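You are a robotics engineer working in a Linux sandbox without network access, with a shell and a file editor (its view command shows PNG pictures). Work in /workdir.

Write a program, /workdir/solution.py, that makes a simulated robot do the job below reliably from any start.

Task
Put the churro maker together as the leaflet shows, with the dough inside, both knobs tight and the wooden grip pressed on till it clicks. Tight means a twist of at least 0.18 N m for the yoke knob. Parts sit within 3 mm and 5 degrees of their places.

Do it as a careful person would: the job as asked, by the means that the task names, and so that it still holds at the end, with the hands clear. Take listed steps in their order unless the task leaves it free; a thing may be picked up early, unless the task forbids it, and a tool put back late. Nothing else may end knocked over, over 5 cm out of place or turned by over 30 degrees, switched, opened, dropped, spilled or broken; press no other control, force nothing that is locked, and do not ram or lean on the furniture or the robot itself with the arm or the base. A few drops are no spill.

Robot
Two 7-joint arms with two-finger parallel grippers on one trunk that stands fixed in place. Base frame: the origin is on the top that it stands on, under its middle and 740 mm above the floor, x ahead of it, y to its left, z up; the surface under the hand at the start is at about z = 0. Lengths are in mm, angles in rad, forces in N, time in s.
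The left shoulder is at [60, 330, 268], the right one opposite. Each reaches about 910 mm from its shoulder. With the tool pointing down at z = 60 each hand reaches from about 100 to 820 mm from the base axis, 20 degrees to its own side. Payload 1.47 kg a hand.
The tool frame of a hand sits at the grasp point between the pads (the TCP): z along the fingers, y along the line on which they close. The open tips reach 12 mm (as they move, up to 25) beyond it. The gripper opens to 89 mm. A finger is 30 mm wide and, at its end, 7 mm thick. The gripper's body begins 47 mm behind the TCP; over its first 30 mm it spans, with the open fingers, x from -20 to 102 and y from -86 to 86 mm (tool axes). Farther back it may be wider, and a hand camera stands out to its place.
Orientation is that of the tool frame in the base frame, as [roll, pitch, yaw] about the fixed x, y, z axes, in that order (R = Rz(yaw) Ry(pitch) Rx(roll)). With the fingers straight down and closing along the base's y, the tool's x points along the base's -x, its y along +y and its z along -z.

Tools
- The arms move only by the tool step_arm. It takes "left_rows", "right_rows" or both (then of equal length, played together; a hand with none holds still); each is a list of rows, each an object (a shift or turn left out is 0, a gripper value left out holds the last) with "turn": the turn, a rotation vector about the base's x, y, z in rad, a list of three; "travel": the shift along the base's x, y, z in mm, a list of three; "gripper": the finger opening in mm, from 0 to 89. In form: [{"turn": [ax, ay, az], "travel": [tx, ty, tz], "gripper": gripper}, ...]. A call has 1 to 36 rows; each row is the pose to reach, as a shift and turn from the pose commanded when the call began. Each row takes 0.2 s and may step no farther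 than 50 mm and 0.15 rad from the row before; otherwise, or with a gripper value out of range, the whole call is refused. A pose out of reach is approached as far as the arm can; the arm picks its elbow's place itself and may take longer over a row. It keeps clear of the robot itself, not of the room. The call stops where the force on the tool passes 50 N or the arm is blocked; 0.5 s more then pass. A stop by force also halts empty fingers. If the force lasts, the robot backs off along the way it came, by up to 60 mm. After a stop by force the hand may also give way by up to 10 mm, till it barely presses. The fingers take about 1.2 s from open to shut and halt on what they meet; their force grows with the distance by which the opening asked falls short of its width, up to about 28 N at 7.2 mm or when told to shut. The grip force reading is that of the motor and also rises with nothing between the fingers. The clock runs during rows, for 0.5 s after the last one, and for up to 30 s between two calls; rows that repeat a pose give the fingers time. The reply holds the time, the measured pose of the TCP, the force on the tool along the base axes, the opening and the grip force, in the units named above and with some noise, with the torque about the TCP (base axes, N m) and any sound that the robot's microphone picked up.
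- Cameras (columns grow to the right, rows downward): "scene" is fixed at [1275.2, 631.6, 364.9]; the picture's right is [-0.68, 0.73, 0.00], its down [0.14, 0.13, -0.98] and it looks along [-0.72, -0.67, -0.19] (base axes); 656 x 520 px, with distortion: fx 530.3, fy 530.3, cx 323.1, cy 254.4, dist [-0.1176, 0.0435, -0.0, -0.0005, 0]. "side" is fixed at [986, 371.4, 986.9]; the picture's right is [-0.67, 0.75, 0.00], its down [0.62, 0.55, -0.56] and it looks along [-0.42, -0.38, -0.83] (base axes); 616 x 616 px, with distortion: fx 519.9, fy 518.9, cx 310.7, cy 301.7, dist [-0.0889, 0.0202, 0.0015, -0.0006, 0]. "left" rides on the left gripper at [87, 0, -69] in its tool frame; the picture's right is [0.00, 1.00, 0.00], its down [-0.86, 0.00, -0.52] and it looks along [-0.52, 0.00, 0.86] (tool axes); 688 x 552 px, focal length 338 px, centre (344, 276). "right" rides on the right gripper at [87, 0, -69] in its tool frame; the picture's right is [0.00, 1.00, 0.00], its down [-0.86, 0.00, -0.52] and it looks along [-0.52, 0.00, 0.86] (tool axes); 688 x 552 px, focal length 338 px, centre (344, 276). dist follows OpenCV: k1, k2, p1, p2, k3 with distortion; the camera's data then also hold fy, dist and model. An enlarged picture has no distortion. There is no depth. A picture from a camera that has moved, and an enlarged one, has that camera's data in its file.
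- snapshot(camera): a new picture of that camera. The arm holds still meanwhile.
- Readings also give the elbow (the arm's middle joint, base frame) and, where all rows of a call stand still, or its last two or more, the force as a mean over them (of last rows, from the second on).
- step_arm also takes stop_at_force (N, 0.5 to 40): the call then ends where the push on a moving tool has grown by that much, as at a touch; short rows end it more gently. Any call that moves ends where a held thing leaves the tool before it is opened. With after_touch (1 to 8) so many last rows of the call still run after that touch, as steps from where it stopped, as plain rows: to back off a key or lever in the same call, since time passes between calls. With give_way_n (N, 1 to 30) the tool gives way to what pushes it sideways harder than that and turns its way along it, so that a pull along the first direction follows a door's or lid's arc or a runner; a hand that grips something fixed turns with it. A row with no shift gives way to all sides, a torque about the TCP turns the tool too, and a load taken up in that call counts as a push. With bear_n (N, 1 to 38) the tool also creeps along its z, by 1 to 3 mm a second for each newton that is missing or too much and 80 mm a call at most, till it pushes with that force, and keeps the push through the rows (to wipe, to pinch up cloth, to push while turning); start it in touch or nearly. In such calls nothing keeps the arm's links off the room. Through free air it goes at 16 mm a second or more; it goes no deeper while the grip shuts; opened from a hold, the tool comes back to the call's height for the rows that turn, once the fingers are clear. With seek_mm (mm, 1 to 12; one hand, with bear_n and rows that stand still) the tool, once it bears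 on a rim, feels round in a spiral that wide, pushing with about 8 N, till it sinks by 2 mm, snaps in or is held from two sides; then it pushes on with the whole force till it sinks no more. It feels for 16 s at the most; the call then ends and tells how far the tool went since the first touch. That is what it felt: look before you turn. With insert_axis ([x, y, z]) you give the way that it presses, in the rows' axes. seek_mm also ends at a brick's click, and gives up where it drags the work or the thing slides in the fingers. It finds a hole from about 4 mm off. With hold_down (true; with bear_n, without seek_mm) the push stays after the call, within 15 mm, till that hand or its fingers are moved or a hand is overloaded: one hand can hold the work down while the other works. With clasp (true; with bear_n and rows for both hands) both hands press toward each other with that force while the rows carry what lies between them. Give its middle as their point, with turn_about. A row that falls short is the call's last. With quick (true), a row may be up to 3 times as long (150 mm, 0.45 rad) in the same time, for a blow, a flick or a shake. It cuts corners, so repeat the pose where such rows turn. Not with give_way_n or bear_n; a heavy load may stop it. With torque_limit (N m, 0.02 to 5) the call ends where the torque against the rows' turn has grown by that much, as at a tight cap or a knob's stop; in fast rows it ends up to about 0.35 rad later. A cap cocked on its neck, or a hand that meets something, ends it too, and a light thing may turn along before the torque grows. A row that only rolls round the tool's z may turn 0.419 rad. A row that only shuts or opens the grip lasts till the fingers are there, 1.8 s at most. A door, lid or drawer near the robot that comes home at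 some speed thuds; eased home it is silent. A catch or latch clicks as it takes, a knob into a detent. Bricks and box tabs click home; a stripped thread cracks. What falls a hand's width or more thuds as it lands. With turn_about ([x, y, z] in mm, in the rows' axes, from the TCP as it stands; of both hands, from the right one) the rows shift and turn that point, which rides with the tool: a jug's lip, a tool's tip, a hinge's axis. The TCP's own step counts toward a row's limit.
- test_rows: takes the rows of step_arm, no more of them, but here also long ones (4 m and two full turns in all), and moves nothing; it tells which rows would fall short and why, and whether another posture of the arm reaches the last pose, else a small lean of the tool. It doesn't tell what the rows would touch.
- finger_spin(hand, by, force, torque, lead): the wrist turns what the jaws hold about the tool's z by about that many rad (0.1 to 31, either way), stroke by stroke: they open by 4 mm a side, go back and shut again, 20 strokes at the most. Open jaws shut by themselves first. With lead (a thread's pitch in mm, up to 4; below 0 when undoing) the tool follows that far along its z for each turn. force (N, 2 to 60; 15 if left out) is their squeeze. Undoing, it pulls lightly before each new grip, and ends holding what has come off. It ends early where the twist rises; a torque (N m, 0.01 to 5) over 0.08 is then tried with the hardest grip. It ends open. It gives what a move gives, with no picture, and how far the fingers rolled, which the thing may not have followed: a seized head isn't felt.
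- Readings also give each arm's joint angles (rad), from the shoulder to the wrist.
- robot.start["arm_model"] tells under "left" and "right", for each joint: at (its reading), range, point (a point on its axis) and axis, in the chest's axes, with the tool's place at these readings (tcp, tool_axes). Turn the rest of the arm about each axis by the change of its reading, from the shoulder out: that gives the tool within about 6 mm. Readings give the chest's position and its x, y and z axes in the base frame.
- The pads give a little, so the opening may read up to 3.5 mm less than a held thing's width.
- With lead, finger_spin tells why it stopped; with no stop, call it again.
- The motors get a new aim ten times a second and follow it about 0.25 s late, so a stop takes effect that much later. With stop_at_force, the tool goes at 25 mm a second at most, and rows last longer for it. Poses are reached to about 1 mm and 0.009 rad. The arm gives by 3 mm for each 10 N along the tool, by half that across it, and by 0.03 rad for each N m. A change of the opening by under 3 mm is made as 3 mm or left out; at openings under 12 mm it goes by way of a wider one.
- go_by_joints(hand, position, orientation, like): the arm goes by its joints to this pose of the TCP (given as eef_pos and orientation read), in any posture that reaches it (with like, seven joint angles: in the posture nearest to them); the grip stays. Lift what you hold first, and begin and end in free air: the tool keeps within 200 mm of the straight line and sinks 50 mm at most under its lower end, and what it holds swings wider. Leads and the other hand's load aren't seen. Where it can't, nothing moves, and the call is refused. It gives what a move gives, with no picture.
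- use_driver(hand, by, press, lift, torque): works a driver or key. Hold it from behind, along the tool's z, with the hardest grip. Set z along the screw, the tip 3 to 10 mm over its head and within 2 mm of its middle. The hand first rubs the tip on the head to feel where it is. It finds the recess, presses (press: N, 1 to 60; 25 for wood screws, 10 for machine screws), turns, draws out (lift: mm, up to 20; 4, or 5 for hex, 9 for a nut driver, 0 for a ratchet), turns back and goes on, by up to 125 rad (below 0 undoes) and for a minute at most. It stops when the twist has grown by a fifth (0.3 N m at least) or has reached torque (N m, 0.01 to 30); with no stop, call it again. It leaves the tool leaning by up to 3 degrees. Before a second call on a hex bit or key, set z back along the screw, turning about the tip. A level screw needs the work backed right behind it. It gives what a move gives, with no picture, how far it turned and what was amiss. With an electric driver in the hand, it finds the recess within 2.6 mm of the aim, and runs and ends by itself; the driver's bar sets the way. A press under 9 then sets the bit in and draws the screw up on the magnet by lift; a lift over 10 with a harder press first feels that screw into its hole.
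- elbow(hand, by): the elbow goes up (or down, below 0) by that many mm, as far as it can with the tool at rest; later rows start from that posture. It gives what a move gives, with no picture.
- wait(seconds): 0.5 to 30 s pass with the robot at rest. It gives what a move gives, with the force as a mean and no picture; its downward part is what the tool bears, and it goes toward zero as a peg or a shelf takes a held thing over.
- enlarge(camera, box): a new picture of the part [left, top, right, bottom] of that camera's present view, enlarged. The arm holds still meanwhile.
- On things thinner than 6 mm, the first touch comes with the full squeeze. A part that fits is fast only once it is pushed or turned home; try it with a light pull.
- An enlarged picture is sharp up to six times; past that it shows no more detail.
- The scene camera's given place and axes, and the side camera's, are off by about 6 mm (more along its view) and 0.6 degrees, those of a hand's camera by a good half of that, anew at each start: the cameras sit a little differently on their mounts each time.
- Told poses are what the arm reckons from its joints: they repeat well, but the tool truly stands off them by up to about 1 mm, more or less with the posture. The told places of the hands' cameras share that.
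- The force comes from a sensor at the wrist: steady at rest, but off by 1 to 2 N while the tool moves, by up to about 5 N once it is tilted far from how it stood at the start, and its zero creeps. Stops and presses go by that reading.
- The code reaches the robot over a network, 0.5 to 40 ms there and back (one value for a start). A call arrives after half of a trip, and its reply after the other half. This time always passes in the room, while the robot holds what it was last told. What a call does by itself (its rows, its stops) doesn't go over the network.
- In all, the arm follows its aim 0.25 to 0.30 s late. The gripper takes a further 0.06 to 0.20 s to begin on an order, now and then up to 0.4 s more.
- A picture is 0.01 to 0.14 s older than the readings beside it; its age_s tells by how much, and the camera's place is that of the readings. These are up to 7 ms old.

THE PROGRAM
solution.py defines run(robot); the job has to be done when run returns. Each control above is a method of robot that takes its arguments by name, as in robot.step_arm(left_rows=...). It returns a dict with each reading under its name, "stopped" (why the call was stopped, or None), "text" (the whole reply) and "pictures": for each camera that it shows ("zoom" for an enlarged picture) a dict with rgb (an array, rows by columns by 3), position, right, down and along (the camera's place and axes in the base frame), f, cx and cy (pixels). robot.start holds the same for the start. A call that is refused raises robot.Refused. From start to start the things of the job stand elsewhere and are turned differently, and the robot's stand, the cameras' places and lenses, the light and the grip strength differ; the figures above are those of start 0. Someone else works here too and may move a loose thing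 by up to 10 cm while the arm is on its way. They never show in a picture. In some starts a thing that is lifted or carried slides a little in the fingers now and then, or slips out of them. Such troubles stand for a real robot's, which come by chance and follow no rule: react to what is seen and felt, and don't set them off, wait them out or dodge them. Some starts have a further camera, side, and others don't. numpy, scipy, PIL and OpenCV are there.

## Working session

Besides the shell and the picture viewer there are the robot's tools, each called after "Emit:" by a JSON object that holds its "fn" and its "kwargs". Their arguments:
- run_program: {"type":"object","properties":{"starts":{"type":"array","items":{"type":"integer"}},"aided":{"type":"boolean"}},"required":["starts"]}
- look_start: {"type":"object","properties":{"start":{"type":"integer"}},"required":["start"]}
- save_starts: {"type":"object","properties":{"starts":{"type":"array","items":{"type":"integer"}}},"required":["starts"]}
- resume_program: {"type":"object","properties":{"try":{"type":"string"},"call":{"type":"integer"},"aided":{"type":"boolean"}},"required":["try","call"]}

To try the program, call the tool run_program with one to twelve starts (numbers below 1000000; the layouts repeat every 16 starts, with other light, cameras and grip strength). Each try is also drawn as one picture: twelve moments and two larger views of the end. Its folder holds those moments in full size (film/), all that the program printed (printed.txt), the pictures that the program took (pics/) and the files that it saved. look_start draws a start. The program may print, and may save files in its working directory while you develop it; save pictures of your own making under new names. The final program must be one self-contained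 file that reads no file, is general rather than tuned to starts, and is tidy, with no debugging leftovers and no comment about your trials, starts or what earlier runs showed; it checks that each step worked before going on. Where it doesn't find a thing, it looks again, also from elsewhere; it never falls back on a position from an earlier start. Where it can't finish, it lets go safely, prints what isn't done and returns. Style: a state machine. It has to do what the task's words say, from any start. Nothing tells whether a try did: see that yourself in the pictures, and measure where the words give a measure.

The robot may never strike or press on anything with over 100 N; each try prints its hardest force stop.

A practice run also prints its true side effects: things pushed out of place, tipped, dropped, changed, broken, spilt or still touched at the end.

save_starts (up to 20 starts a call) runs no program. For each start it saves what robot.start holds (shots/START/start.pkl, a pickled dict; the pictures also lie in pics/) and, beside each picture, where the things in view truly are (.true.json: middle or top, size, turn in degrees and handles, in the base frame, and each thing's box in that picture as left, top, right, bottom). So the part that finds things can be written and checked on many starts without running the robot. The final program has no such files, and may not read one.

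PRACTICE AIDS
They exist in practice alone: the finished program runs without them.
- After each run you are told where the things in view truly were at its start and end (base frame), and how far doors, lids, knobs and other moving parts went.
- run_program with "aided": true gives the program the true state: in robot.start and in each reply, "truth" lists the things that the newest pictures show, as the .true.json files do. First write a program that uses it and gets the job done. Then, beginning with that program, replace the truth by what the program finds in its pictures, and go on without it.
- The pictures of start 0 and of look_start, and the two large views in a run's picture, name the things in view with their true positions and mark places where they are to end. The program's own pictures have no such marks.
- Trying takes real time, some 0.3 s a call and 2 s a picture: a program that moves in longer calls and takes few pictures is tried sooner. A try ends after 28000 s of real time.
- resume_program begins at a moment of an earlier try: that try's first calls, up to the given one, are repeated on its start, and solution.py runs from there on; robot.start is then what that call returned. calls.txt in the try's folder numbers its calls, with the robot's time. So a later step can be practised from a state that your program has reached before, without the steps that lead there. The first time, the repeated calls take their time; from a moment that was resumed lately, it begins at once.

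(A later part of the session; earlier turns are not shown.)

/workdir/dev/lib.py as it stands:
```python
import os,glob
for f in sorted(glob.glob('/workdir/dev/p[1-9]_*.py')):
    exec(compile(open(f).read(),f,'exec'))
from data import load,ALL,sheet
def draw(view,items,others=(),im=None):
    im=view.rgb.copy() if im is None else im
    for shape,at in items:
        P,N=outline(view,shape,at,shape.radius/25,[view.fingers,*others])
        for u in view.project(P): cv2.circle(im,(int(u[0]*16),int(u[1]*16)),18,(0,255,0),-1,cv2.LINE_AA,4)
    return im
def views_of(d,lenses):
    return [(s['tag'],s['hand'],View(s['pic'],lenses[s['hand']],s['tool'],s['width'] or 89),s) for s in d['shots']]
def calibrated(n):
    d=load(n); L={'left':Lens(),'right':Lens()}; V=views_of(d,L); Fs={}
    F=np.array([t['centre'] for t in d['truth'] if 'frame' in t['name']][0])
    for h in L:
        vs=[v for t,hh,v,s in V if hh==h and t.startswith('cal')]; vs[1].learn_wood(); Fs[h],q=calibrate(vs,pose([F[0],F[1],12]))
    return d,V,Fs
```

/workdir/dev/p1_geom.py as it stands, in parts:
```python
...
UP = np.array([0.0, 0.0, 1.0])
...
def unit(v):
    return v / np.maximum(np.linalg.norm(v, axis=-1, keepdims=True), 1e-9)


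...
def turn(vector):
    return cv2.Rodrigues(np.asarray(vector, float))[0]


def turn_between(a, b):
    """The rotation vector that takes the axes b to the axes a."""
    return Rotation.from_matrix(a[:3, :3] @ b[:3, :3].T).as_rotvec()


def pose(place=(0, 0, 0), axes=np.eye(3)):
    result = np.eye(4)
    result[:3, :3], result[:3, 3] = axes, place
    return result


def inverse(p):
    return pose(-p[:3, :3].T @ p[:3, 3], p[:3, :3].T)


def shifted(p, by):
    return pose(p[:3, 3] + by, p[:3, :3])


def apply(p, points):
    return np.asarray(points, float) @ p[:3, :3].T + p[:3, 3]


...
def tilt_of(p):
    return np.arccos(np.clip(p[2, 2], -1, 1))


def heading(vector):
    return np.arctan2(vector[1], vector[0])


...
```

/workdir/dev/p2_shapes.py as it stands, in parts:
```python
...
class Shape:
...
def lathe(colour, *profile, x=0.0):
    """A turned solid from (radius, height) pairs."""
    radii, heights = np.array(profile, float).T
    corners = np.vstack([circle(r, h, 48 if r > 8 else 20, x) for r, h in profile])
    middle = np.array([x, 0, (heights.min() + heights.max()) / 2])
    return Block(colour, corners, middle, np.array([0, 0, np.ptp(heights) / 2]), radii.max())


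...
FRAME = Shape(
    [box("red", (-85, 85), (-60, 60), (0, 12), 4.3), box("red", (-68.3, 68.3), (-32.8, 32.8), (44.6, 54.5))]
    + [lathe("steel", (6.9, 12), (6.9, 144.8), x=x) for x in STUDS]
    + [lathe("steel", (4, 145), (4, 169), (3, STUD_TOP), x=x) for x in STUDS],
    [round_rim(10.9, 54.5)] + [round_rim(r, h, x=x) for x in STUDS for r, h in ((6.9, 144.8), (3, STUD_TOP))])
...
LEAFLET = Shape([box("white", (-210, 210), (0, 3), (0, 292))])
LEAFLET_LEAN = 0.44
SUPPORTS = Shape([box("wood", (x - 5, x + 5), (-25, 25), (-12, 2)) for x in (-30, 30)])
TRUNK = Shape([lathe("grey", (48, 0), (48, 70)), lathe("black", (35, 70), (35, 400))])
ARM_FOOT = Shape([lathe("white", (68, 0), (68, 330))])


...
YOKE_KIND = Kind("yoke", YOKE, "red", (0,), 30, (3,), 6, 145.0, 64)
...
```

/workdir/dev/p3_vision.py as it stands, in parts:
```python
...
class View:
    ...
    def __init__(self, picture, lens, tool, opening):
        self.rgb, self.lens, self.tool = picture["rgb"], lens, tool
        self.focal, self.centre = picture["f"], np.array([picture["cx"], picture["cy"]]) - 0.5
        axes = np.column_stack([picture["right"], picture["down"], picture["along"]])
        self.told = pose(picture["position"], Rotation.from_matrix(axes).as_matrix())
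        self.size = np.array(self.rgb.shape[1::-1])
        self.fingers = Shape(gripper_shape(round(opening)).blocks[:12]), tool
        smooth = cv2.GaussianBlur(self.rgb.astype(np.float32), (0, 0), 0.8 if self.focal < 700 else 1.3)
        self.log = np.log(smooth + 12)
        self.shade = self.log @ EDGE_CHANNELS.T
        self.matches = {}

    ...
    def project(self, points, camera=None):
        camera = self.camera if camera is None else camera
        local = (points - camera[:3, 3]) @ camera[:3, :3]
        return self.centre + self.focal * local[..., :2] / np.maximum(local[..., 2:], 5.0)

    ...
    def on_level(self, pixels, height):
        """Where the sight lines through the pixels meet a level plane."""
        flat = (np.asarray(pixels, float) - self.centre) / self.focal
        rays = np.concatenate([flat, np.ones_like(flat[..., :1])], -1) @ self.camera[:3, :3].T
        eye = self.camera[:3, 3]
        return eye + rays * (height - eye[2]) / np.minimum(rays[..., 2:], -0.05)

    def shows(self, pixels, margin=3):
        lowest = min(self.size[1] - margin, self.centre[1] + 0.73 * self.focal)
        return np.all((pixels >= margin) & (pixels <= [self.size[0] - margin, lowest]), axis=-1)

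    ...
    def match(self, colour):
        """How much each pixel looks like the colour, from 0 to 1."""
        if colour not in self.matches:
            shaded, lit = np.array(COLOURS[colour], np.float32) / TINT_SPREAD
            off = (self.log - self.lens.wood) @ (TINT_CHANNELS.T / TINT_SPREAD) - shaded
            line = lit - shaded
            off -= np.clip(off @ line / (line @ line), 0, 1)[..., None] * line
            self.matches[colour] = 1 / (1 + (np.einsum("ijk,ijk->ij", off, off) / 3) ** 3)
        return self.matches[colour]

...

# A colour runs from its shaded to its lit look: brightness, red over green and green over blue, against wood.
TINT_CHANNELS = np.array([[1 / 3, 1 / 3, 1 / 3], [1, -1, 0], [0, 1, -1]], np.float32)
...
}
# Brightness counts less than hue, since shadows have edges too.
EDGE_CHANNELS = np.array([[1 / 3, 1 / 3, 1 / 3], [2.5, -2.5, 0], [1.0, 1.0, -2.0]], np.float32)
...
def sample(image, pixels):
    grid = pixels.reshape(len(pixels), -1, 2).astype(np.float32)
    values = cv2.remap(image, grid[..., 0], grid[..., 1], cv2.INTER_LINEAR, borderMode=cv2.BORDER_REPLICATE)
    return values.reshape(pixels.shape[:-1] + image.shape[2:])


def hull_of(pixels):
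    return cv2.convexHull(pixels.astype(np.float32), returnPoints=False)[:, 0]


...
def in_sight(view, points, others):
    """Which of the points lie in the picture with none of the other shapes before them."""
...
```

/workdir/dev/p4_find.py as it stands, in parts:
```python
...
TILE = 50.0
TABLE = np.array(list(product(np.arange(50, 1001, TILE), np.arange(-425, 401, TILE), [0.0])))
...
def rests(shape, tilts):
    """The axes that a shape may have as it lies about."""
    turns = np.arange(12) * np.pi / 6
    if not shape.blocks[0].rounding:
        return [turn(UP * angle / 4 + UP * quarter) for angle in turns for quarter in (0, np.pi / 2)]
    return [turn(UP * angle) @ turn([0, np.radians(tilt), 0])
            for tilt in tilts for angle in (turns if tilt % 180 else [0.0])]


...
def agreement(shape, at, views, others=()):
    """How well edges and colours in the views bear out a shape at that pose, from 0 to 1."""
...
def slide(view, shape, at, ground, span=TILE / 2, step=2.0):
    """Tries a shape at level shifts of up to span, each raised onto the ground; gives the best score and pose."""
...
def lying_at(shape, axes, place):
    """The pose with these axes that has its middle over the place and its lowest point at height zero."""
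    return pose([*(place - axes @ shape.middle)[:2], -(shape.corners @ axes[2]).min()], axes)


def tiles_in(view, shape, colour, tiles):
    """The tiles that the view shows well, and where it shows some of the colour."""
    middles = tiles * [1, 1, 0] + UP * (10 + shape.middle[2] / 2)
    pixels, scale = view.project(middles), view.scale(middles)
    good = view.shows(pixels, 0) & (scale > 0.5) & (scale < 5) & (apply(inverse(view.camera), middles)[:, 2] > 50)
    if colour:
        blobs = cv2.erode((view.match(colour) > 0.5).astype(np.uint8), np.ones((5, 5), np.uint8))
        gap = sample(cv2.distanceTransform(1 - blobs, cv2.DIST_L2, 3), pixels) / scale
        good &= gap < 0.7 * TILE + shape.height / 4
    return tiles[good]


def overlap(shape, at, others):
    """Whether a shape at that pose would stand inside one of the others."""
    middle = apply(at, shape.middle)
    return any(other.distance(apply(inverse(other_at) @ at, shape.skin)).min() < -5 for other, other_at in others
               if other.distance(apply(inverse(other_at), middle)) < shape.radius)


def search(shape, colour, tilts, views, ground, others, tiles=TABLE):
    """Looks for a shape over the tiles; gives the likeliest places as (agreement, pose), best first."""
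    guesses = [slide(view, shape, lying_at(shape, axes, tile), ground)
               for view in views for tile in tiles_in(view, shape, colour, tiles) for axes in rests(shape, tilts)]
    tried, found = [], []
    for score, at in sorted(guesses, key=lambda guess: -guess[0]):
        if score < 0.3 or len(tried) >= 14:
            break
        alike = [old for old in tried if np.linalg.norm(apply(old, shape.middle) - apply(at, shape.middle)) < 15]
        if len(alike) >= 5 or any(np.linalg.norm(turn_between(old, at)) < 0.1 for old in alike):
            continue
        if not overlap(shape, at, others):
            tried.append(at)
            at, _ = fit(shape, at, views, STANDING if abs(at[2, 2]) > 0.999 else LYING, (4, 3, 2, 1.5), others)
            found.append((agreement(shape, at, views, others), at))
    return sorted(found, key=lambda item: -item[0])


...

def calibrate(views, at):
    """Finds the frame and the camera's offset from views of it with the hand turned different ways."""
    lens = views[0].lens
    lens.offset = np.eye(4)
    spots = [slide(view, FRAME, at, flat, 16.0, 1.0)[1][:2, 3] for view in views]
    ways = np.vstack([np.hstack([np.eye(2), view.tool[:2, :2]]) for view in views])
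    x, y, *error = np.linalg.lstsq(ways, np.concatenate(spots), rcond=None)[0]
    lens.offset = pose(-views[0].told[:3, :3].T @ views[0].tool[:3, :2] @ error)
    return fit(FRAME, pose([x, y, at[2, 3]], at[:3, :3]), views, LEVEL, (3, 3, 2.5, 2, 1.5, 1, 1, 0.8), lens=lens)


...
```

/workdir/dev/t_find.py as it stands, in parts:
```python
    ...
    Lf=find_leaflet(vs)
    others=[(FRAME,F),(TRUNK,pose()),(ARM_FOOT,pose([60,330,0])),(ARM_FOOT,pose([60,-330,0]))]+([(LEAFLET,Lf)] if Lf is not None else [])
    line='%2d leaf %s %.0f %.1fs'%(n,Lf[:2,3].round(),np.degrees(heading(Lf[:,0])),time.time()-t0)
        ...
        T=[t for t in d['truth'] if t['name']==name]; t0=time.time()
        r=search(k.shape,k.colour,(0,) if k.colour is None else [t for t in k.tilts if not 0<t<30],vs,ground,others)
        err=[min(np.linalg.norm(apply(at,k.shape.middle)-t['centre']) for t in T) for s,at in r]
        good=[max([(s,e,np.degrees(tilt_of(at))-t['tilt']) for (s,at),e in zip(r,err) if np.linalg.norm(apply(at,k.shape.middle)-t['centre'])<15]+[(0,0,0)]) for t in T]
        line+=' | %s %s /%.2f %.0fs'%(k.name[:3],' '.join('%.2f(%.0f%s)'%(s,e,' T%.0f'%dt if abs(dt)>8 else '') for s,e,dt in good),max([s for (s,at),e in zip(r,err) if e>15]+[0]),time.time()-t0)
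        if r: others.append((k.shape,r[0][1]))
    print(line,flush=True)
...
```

View /workdir/m.png

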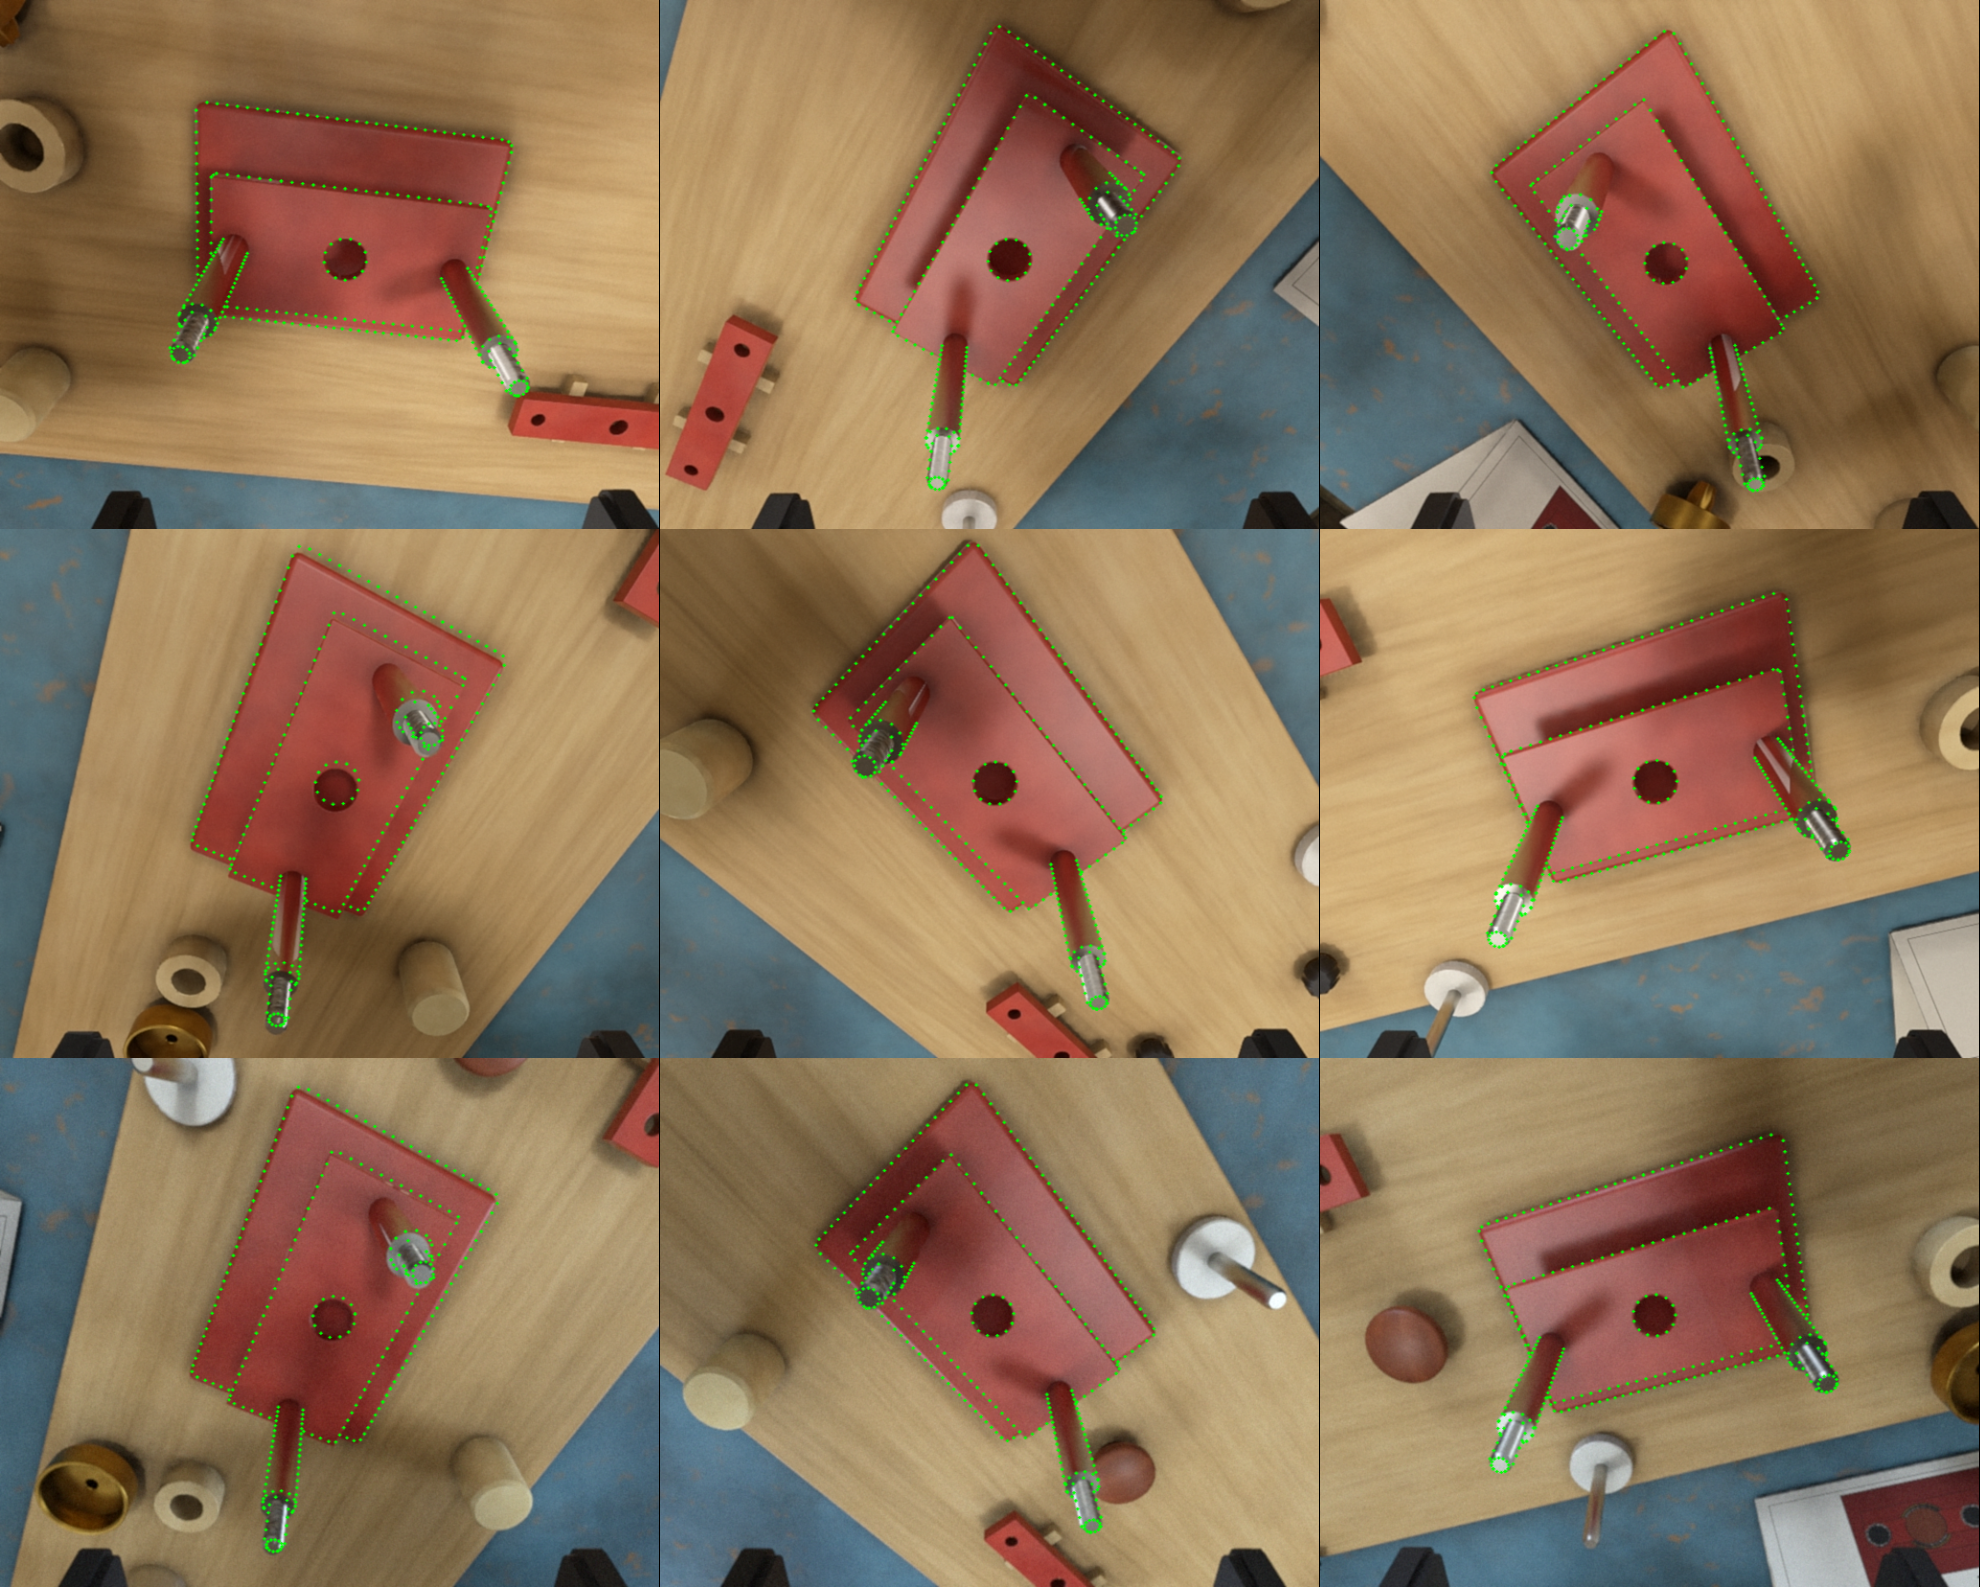

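```bash
cd /workdir/dev; python - <<'E'
s=open('p4_find.py').read()
a=s.index('def tiles_in'); b=s.index('def overlap')
s=s[:a]+'''def silhouettes(view, things):
    """The pixels that the things take up."""
    mask = np.zeros(view.rgb.shape[:2], np.uint8)
    for shape, at in things:
        for block in shape.blocks:
            points = apply(at, block.skin if block.half.max() > 100 else block.corners)
            pixels = view.project(points[apply(inverse(view.camera), points)[:, 2] > 20])
            if len(pixels) > 2:
                cv2.fillConvexPoly(mask, pixels[hull_of(pixels)].astype(np.int32), 1)
    return cv2.dilate(mask, np.ones((5, 5))) > 0


def tiles_in(view, shape, colour, tiles, others):
    """The tiles that the view shows well, and where it shows some of the colour that the others don't explain."""
    middles = tiles * [1, 1, 0] + UP * (10 + shape.middle[2] / 2)
    pixels, scale = view.project(middles), view.scale(middles)
    open_pixels = ~silhouettes(view, [view.fingers, *others])
    if colour:
        open_pixels &= view.match(colour) > 0.5
    blobs = cv2.erode(open_pixels.astype(np.uint8), np.ones((5, 5)))
    gap = sample(cv2.distanceTransform(1 - blobs, cv2.DIST_L2, 3), pixels) / scale
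    return tiles[view.shows(pixels, 0) & (scale > 0.5) & (scale < 5) & (gap < 0.7 * TILE + shape.height / 5)]


'''+s[b:]
a=s.index('def search'); b=s.index('def calibrate')
s=s[:a]+'''def search(shape, colour, tilts, views, ground, others, tiles=TABLE, lifts=(0,)):
    """Looks for a shape over the tiles; gives the likeliest places as (agreement, pose), best first."""
    guesses = [slide(view, shape, shifted(lying_at(shape, axes, tile), UP * lift), ground)
               for view in views for tile in tiles_in(view, shape, colour, tiles, others)
               for axes in rests(shape, tilts) for lift in lifts]
    tried, found = [], []
    for score, at in sorted(guesses, key=lambda guess: -guess[0]):
        if score < 0.3 or len(tried) >= 16:
            break
        rivals = [old for old in tried if abs(tilt_of(old) - tilt_of(at)) < 0.05
                  and np.linalg.norm(apply(old, shape.middle) - apply(at, shape.middle)) < 10]
        if len(rivals) >= 2 or any(np.linalg.norm(turn_between(old, at)) < 0.05 for old in rivals):
            continue
        if not overlap(shape, at, others):
            tried.append(at)
            standing = at[2, 2] > 0.999
            at, _ = fit(shape, at, views, STANDING if standing else LYING, (4, 3, 2, 1.5), others)
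            found.append((agreement(shape, at, views, others) * (1.0 if standing else 0.9), at))
    return sorted(found, key=lambda item: -item[0])


def find_leaflet(views):
    """The leaflet's pose, from the edge of its white sheet that stands on the table; None if no view shows it."""
    sheets, guesses = [], []
    for view in views:
        white = (view.match("white") > 0.5) & ~silhouettes(view, [view.fingers, *ROBOT])
        white = cv2.morphologyEx(white.astype(np.uint8), cv2.MORPH_OPEN, np.ones((3, 3)))
        white = cv2.morphologyEx(white, cv2.MORPH_CLOSE, np.ones((7, 7)))
        sheets.append(np.zeros(white.shape, np.float32))
        for contour in cv2.findContours(white, cv2.RETR_EXTERNAL, cv2.CHAIN_APPROX_SIMPLE)[0]:
            hull = cv2.approxPolyDP(cv2.convexHull(contour), 2, True)
            if cv2.contourArea(contour) > 4000:
                cv2.fillConvexPoly(sheets[-1], hull, 1)
                corners = view.on_level(hull[:, 0], 0.0)
                for a, b in zip(corners, np.roll(corners, -1, 0)):
                    along = (b - a) * np.sign(np.cross(b - a, corners.mean(0) - a)[2])
                    axes = turn(UP * heading(along)) @ turn([-LEAFLET_LEAN, 0, 0])
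                    guesses += [pose(a + 210 * unit(b - a), axes), pose(b + 210 * unit(a - b), axes)]

    def cover(at):
        points, total = apply(at, LEAFLET.skin), 0.0
        for view, white in zip(views, sheets):
            seen = points[in_sight(view, points, [view.fingers])]
            if len(seen):
                total += np.sum((4 * sample(white, view.project(seen)) - 3) * view.scale(seen) ** 2)
        return total

    best = max(guesses, key=cover, default=None)
    return best if best is not None and cover(best) > 50 else None


'''+s[b:]
s=s.replace("return [turn(UP * angle / 4 + UP * quarter) for angle in turns for quarter in (0, np.pi / 2)]","return [turn(UP * angle) for angle in np.arange(24) * np.pi / 24]")
s=s.replace("    turns = np.arange(12) * np.pi / 6\n","").replace("(turns if tilt % 180 else [0.0])","(np.arange(12) * np.pi / 6 if tilt % 180 else [0.0])")
open('p4_find.py','w').write(s)
s=open('p2_shapes.py').read()
s=s.replace('''TRUNK = Shape([lathe("grey", (48, 0), (48, 70)), lathe("black", (35, 70), (35, 400))])
ARM_FOOT = Shape([lathe("white", (68, 0), (68, 330))])
''','''SHOULDERS = {"left": np.array([60.0, 330.0, 268.0]), "right": np.array([60.0, -330.0, 268.0])}
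ROBOT = [(Shape([lathe("grey", (48, 0), (48, 70)), lathe("black", (35, 70), (35, 400))]), pose())] + [
    (Shape([lathe("white", (68, 0), (68, 330))]), pose(shoulder * [1, 1, 0])) for shoulder in SHOULDERS.values()]
''')
open('p2_shapes.py','w').write(s)
s=open('t_find.py').read()
s=s.replace("[(FRAME,F),(TRUNK,pose()),(ARM_FOOT,pose([60,330,0])),(ARM_FOOT,pose([60,-330,0]))]","[(FRAME,F)]+ROBOT")
s=s.replace("vs,ground,others)\n        err","vs,ground,others,lifts=(0,12) if k is YOKE_KIND else (0,))\n        err")
s=s.replace("[t for t in k.tilts if not 0<t<30]","k.tilts")
open('t_find.py','w').write(s)
E
export OMP_NUM_THREADS=1; (timeout 560 python t_find.py 18 19 22 23 24 25 26 27 > /tmp/a.txt 2>&1 &) ; timeout 560 python t_find.py 1 5 0 4 44 45 46 47; sleep 10; cat /tmp/a.txt
```

```text
 1 leaf [ 817. -216.] 180 0.2s ring 0.62 [170. -30.  -2.] | noz 0.56(1) /0.00 2s | yok 0.00(0) /0.00 1s | gri 0.74(1) /0.36 2s | plu 0.71(0) /0.40 5s | bar 0.64(2) /0.31 2s | dou 0.52(1) /0.28 2s | kno 0.52(1) 0.39(8) /0.00 2s
 5 leaf [ 779. -233.] 179 0.3s ring 0.57 [170. -31.  -0.] | noz 0.50(4) /0.26 2s | yok 0.00(0) /0.25 0s | gri 0.73(4) /0.62 2s | plu 0.74(3) /0.30 4s | bar 0.77(3) /0.40 2s | dou 0.63(3) /0.25 2s | kno 0.69(3) 0.48(5) /0.55 2s
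 0 leaf [ 767. -225.] -177 0.3s ring 0.60 [171. -29.  -1.] | noz 0.78(1) /0.00 3s | yok 0.53(1) /0.34 2s | gri 0.89(1) /0.50 2s | plu 0.81(1) /0.39 5s | bar 0.85(2) /0.44 2s | dou 0.65(2) /0.27 2s | kno 0.89(1) 0.80(2) /0.00 3s
 4 leaf [ 794. -363.] 21 0.3s ring 0.62 [169. -29.  -1.] | noz 0.50(2) /0.20 3s | yok 0.49(2) /0.33 4s | gri 0.84(2) /0.30 3s | plu 0.76(1) /0.51 10s | bar 0.87(2) /0.44 2s | dou 0.63(2) /0.32 2s | kno 0.85(2) 0.84(2) /0.23 3s
44 leaf [ 652. -309.] 24 0.5s ring 0.62 [170. -30.  -1.] | noz 0.65(0) /0.35 2s | yok 0.00(0) /0.21 3s | gri 0.75(1) /0.35 4s | plu 0.78(2) /0.44 12s | bar 0.68(0) /0.41 2s | dou 0.51(0) /0.32 2s | kno 0.68(4 T90) 0.53(2) /0.60 4s
45 leaf [ 808. -348.] 21 0.3s ring 0.65 [170. -30.  -2.] | noz 0.52(5 T20) /0.00 3s | yok 0.41(1) /0.28 3s | gri 0.78(1) /0.39 3s | plu 0.76(1) /0.46 11s | bar 0.80(1) /0.32 2s | dou 0.65(1) /0.28 2s | kno 0.63(3) 0.66(2 T54) /0.64 3s
46 leaf [ 581. -339.] 24 0.4s ring 0.59 [170. -30.  -1.] | noz 0.53(1) /0.33 2s | yok 0.00(0) /0.09 2s | gri 0.71(2) /0.32 4s | plu 0.70(1) /0.43 12s | bar 0.74(1) /0.55 2s | dou 0.51(1) /0.33 2s | kno 0.67(1) 0.76(3) /0.35 4s
47 leaf [ 773. -225.] -175 0.2s ring 0.58 [169. -29.  -1.] | noz 0.55(2) /0.36 4s | yok 0.00(0) /0.24 1s | gri 0.71(2) /0.20 2s | plu 0.71(1) /0.45 5s | bar 0.73(1) /0.35 2s | dou 0.54(1) /0.30 2s | kno 0.73(3) 0.58(2) /0.71 2s
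18 leaf [ 829. -336.] 22 0.1s ring 0.57 [171. -30.  -1.] | noz 0.65(3) /0.34 2s | yok 0.00(0) /0.00 1s | gri 0.72(2) /0.27 3s | plu 0.81(2) /0.52 9s | bar 0.79(1) /0.40 2s | dou 0.61(2) /0.37 2s | kno 0.66(1) 0.80(2) /0.14 4s
19 leaf [ 798. -229.] -179 0.2s ring 0.62 [170. -30.  -3.] | noz 0.61(2) /0.35 3s | yok 0.69(1) /0.44 3s | gri 0.80(1) /0.31 2s | plu 0.80(1) /0.43 6s | bar 0.87(2) /0.36 2s | dou 0.66(1) /0.24 2s | kno 0.79(1) 0.84(1) /0.57 3s
22 leaf [ 750. -236.] 179 0.2s ring 0.63 [170. -30.  -1.] | noz 0.59(1) /0.00 2s | yok 0.00(0) /0.20 0s | gri 0.84(1) /0.00 2s | plu 0.69(2) /0.28 6s | bar 0.77(2) /0.28 2s | dou 0.48(2) /0.22 2s | kno 0.54(3 T25) 0.68(2) /0.43 3s
23 leaf [ 805. -236.] -177 0.1s ring 0.54 [170. -30.  -0.] | noz 0.68(0) /0.33 2s | yok 0.39(12) /0.20 2s | gri 0.81(2) /0.28 2s | plu 0.69(2) /0.41 4s | bar 0.81(1) /0.36 2s | dou 0.52(3) /0.28 2s | kno 0.78(3) 0.72(2) /0.77 3s
24 leaf [ 719. -226.] -179 0.1s ring 0.69 [169. -30.  -2.] | noz 0.49(2) /0.00 2s | yok 0.62(2) /0.50 3s | gri 0.71(4) /0.38 2s | plu 0.46(4) /0.34 7s | bar 0.78(2) /0.34 2s | dou 0.51(2) /0.32 2s | kno 0.72(3) 0.67(3) /0.00 3s
25 leaf [ 792. -357.] 21 0.2s ring 0.58 [170. -29.  -1.] | noz 0.71(2) /0.00 2s | yok 0.50(2) /0.28 5s | gri 0.85(2) /0.28 4s | plu 0.78(1) /0.41 9s | bar 0.80(2) /0.43 2s | dou 0.67(2) /0.33 2s | kno 0.61(2) 0.86(2) /0.37 4s
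26 leaf [ 757. -372.] 21 0.3s ring 0.59 [169. -30.  -1.] | noz 0.56(2) /0.29 3s | yok 0.53(2) /0.36 5s | gri 0.79(3) /0.29 4s | plu 0.79(2) /0.53 9s | bar 0.76(2) /0.42 2s | dou 0.62(2) /0.34 2s | kno 0.81(2) 0.78(2) /0.20 4s
27 leaf [ 805. -351.] 21 0.4s ring 0.59 [170. -30.  -0.] | noz 0.61(1) /0.00 3s | yok 0.47(2) /0.36 5s | gri 0.81(1) /0.28 2s | plu 0.71(1) /0.37 9s | bar 0.60(2) /0.26 2s | dou 0.60(2) /0.34 2s | kno 0.64(3 T25) 0.73(1) /0.00 3s
```

```bash
cd /workdir/dev; python - <<'E'
s=open('p3_vision.py').read()
a=s.index('            shaded, lit ='); b=s.index('        return self.matches[colour]')
s=s[:a]+'''            low, high = np.array(COLOURS[colour], np.float32).T
            tint = (self.log - self.lens.wood) @ TINT_CHANNELS.T
            off = (tint - np.clip(tint, low, high)) / TINT_SPREAD
            self.matches[colour] = 1 / (1 + np.einsum("ijk,ijk->ij", off, off) ** 2)
'''+s[b:]
a=s.index('# A colour runs'); b=s.index('# Brightness counts')
s=s[:a]+'''# A colour is a range of brightness, of red over green and of green over blue, as logarithms against the wood.
TINT_CHANNELS = np.array([[1 / 3, 1 / 3, 1 / 3], [1, -1, 0], [0, 1, -1]], np.float32)
TINT_SPREAD = np.array([0.12, 0.04, 0.05], np.float32)
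COLOURS = {
    "wood": ((-0.7, 0.3), (-0.05, 0.06), (-0.06, 0.1)),
    "red": ((-1.5, 0.2), (0.24, 1.0), (-0.35, 0.06)),
    "brown": ((-1.5, -0.15), (0.15, 0.42), (-0.19, 0.13)),
    "brass": ((-1.7, 0.4), (-0.03, 0.42), (0.28, 1.2)),
    "white": ((-0.2, 0.8), (-0.19, -0.11), (-0.33, -0.23)),
    "cream": ((-0.6, 0.7), (-0.15, 0.05), (-0.16, 0.12)),
    "black": ((-2.5, -0.55), (-0.19, 0.02), (-0.35, -0.1)),
}
'''+s[b:]
open('p3_vision.py','w').write(s)
s=open('p4_find.py').read()
a=s.index('def find_leaflet'); b=s.index('def calibrate')
s=s[:a]+'''def find_leaflet(views):
    """The leaflet's pose, from the edge of its white sheet that stands on the table; None if no view shows it."""
    sheets, guesses = [], []
    for view in views:
        shown = ~silhouettes(view, [view.fingers, *ROBOT])
        shown[view.last_row:] = False
        white = cv2.morphologyEx(np.uint8((view.match("white") > 0.5) & shown), cv2.MORPH_OPEN, np.ones((3, 3)))
        white = cv2.morphologyEx(white, cv2.MORPH_CLOSE, np.ones((7, 7)))
        sheet = np.zeros_like(white)
        for contour in cv2.findContours(white, cv2.RETR_EXTERNAL, cv2.CHAIN_APPROX_SIMPLE)[0]:
            if cv2.contourArea(contour) > 4000:
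                hull = cv2.approxPolyDP(cv2.convexHull(contour), 2, True)
                cv2.fillConvexPoly(sheet, hull, 1)
                corners = view.on_level(hull[:, 0], 0.0)
                for a, b in zip(corners, np.roll(corners, -1, 0)):
                    along = (b - a) * np.sign(np.cross(b - a, corners.mean(0) - a)[2])
                    axes = turn(UP * heading(along)) @ turn([-LEAFLET_LEAN, 0, 0])
                    guesses += [pose(a + 210 * unit(b - a), axes), pose(b + 210 * unit(a - b), axes)]
        sheets.append((view, shown, sheet > 0))

    def likeness(at):
        pairs = [(silhouettes(view, [(LEAFLET, at)]) & shown, sheet & shown) for view, shown, sheet in sheets]
        return sum(np.sum(a & b) for a, b in pairs) / sum(np.sum(a | b) for a, b in pairs)

    best = max(guesses, key=likeness, default=None)
    return best if best is not None and likeness(best) > 0.5 else None


'''+s[b:]
open('p4_find.py','w').write(s)
s=open('p3_vision.py').read()
s=s.replace('''        lowest = min(self.size[1] - margin, self.centre[1] + 0.73 * self.focal)
        return np.all((pixels >= margin) & (pixels <= [self.size[0] - margin, lowest]), axis=-1)''','''        return np.all((pixels >= margin) & (pixels <= [self.size[0] - margin, self.last_row - margin]), axis=-1)''')
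s=s.replace('''        self.fingers =''','''        self.last_row = int(min(self.size[1], self.centre[1] + 0.73 * self.focal))  # the gripper's body is below it
        self.fingers =''')
open('p3_vision.py','w').write(s)
s=open('t_find.py').read()
s=s.replace("        if r: others","        if k is KNOB_KIND: line+=str([(round(s,2),apply(at,k.shape.middle).round().tolist(),round(np.degrees(tilt_of(at)))) for (s,at),e in zip(r,err) if e>15 and s>.45][:1])\n        if r: others")
open('t_find.py','w').write(s)
E
export OMP_NUM_THREADS=1; (timeout 560 python t_find.py 18 19 22 23 24 25 26 27 > /tmp/a.txt 2>&1 &) ; timeout 560 python t_find.py 1 5 0 4 44 45 46 47; sleep 10; cat /tmp/a.txt
```

```text
 1 leaf [ 817. -216.] 180 0.1s ring 0.62 [170. -30.  -2.] | noz 0.56(1) /0.00 3s | yok 0.71(0) /0.65 4s | gri 0.74(1) /0.37 2s | plu 0.71(0) /0.39 4s | bar 0.64(2) /0.31 2s | dou 0.52(1) /0.32 2s | kno 0.52(1) 0.45(5) /0.00 5s[]
 5 leaf [ 779. -233.] 179 0.1s ring 0.57 [170. -31.  -0.] | noz 0.51(4) /0.34 3s | yok 0.68(2) /0.47 4s | gri 0.73(4) /0.62 2s | plu 0.74(3) /0.30 3s | bar 0.77(3) /0.40 2s | dou 0.63(3) /0.31 2s | kno 0.69(3) 0.60(5) /0.53 4s[(np.float64(0.53), [170.0, -191.0, 13.0], 54)]
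 0 leaf [ 767. -225.] -177 0.1s ring 0.60 [171. -29.  -1.] | noz 0.78(1) /0.00 3s | yok 0.86(1) /0.68 5s | gri 0.89(1) /0.51 2s | plu 0.81(1) /0.39 4s | bar 0.85(2) /0.44 2s | dou 0.65(2) /0.32 2s | kno 0.89(1) 0.58(2) /0.00 6s[]
 4 leaf [ 808. -227.] -174 0.1s ring 0.62 [169. -29.  -1.] | noz 0.53(2) /0.30 4s | yok 0.83(2) /0.68 5s | gri 0.84(2) /0.34 2s | plu 0.76(1) /0.51 4s | bar 0.87(2) /0.35 2s | dou 0.63(2) /0.34 2s | kno 0.80(2) 0.83(2) /0.22 6s[]
44 leaf [ 673. -236.] 179 0.1s ring 0.62 [170. -30.  -1.] | noz 0.65(0) /0.35 2s | yok 0.71(1) /0.62 5s | gri 0.75(1) /0.24 2s | plu 0.78(2) /0.41 6s | bar 0.68(0) /0.41 2s | dou 0.51(0) /0.46 2s | kno 0.66(4 T90) 0.53(2) /0.59 6s[(np.float64(0.59), [62.0, -101.0, 13.0], 54)]
45 leaf [ 824. -240.] -178 0.1s ring 0.65 [170. -30.  -2.] | noz 0.55(2) /0.00 3s | yok 0.77(1) /0.70 5s | gri 0.78(1) /0.39 3s | plu 0.76(1) /0.42 7s | bar 0.80(1) /0.32 2s | dou 0.65(1) /0.36 2s | kno 0.49(2 T25) 0.66(2 T54) /0.65 5s[(np.float64(0.65), [103.0, -82.0, 10.0], 0)]
46 leaf [ 635. -242.] 178 0.1s ring 0.59 [170. -30.  -1.] | noz 0.53(1) /0.36 2s | yok 0.76(2) /0.65 5s | gri 0.71(2) /0.37 2s | plu 0.70(1) /0.32 4s | bar 0.74(1) /0.40 2s | dou 0.51(1) /0.34 2s | kno 0.67(1) 0.76(3) /0.00 5s[]
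47 leaf [ 766. -225.] -175 0.1s ring 0.58 [169. -29.  -1.] | noz 0.52(2) /0.34 5s | yok 0.68(1) /0.60 4s | gri 0.71(2) /0.30 2s | plu 0.71(1) /0.45 3s | bar 0.73(1) /0.35 2s | dou 0.54(1) /0.30 2s | kno 0.73(3) 0.58(2) /0.63 5s[(np.float64(0.63), [109.0, 20.0, 13.0], 54)]
18 leaf [ 849. -228.] -180 0.1s ring 0.57 [171. -30.  -1.] | noz 0.65(3) /0.37 2s | yok 0.55(1) /0.47 5s | gri 0.78(2) /0.26 2s | plu 0.81(2) /0.46 5s | bar 0.79(1) /0.40 2s | dou 0.61(2) /0.37 2s | kno 0.51(1) 0.56(2) /0.01 5s[]
19 leaf [ 797. -228.] -179 0.1s ring 0.62 [170. -30.  -3.] | noz 0.73(1) /0.41 3s | yok 0.81(1) /0.45 4s | gri 0.80(1) /0.32 2s | plu 0.80(1) /0.43 3s | bar 0.87(2) /0.36 2s | dou 0.66(1) /0.29 2s | kno 0.77(1) 0.84(1) /0.57 6s[(np.float64(0.57), [110.0, -108.0, 14.0], 90)]
22 leaf [ 750. -236.] 179 0.1s ring 0.63 [170. -30.  -1.] | noz 0.59(1) /0.00 2s | yok 0.71(1) /0.65 5s | gri 0.84(1) /0.07 2s | plu 0.69(1) /0.29 6s | bar 0.77(2) /0.29 2s | dou 0.48(2) /0.27 2s | kno 0.55(3 T25) 0.68(2) /0.43 6s[]
23 leaf [ 805. -236.] -177 0.1s ring 0.54 [170. -30.  -0.] | noz 0.68(0) /0.34 3s | yok 0.66(1) /0.49 4s | gri 0.81(2) /0.28 2s | plu 0.69(2) /0.41 3s | bar 0.81(1) /0.38 2s | dou 0.52(3) /0.32 2s | kno 0.78(3) 0.61(2) /0.77 7s[(np.float64(0.77), [113.0, 16.0, 10.0], 0)]
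24 leaf [ 718. -225.] -179 0.1s ring 0.69 [169. -30.  -2.] | noz 0.57(2) /0.00 3s | yok 0.77(2) /0.49 5s | gri 0.71(4) /0.40 3s | plu 0.45(4) /0.34 5s | bar 0.78(2) /0.33 2s | dou 0.50(2) /0.32 2s | kno 0.69(3) 0.46(3 T25) /0.06 4s[]
25 leaf [ 815. -221.] 179 0.1s ring 0.58 [170. -29.  -1.] | noz 0.72(2) /0.00 3s | yok 0.83(2) /0.66 5s | gri 0.85(2) /0.00 2s | plu 0.78(1) /0.52 3s | bar 0.80(2) /0.30 2s | dou 0.67(2) /0.34 2s | kno 0.52(2) 0.86(2) /0.37 5s[]
26 leaf [ 788. -243.] -179 0.1s ring 0.59 [169. -30.  -1.] | noz 0.56(2) /0.00 3s | yok 0.82(2) /0.69 4s | gri 0.79(3) /0.32 2s | plu 0.79(2) /0.40 3s | bar 0.76(2) /0.41 2s | dou 0.62(2) /0.31 2s | kno 0.81(2) 0.78(2) /0.02 6s[]
27 leaf [ 817. -228.] -176 0.1s ring 0.59 [170. -30.  -0.] | noz 0.61(1) /0.00 3s | yok 0.74(2) /0.63 4s | gri 0.81(1) /0.29 2s | plu 0.71(1) /0.30 5s | bar 0.60(2) /0.25 2s | dou 0.60(2) /0.34 2s | kno 0.43(3 T25) 0.73(1) /0.00 5s[]
```

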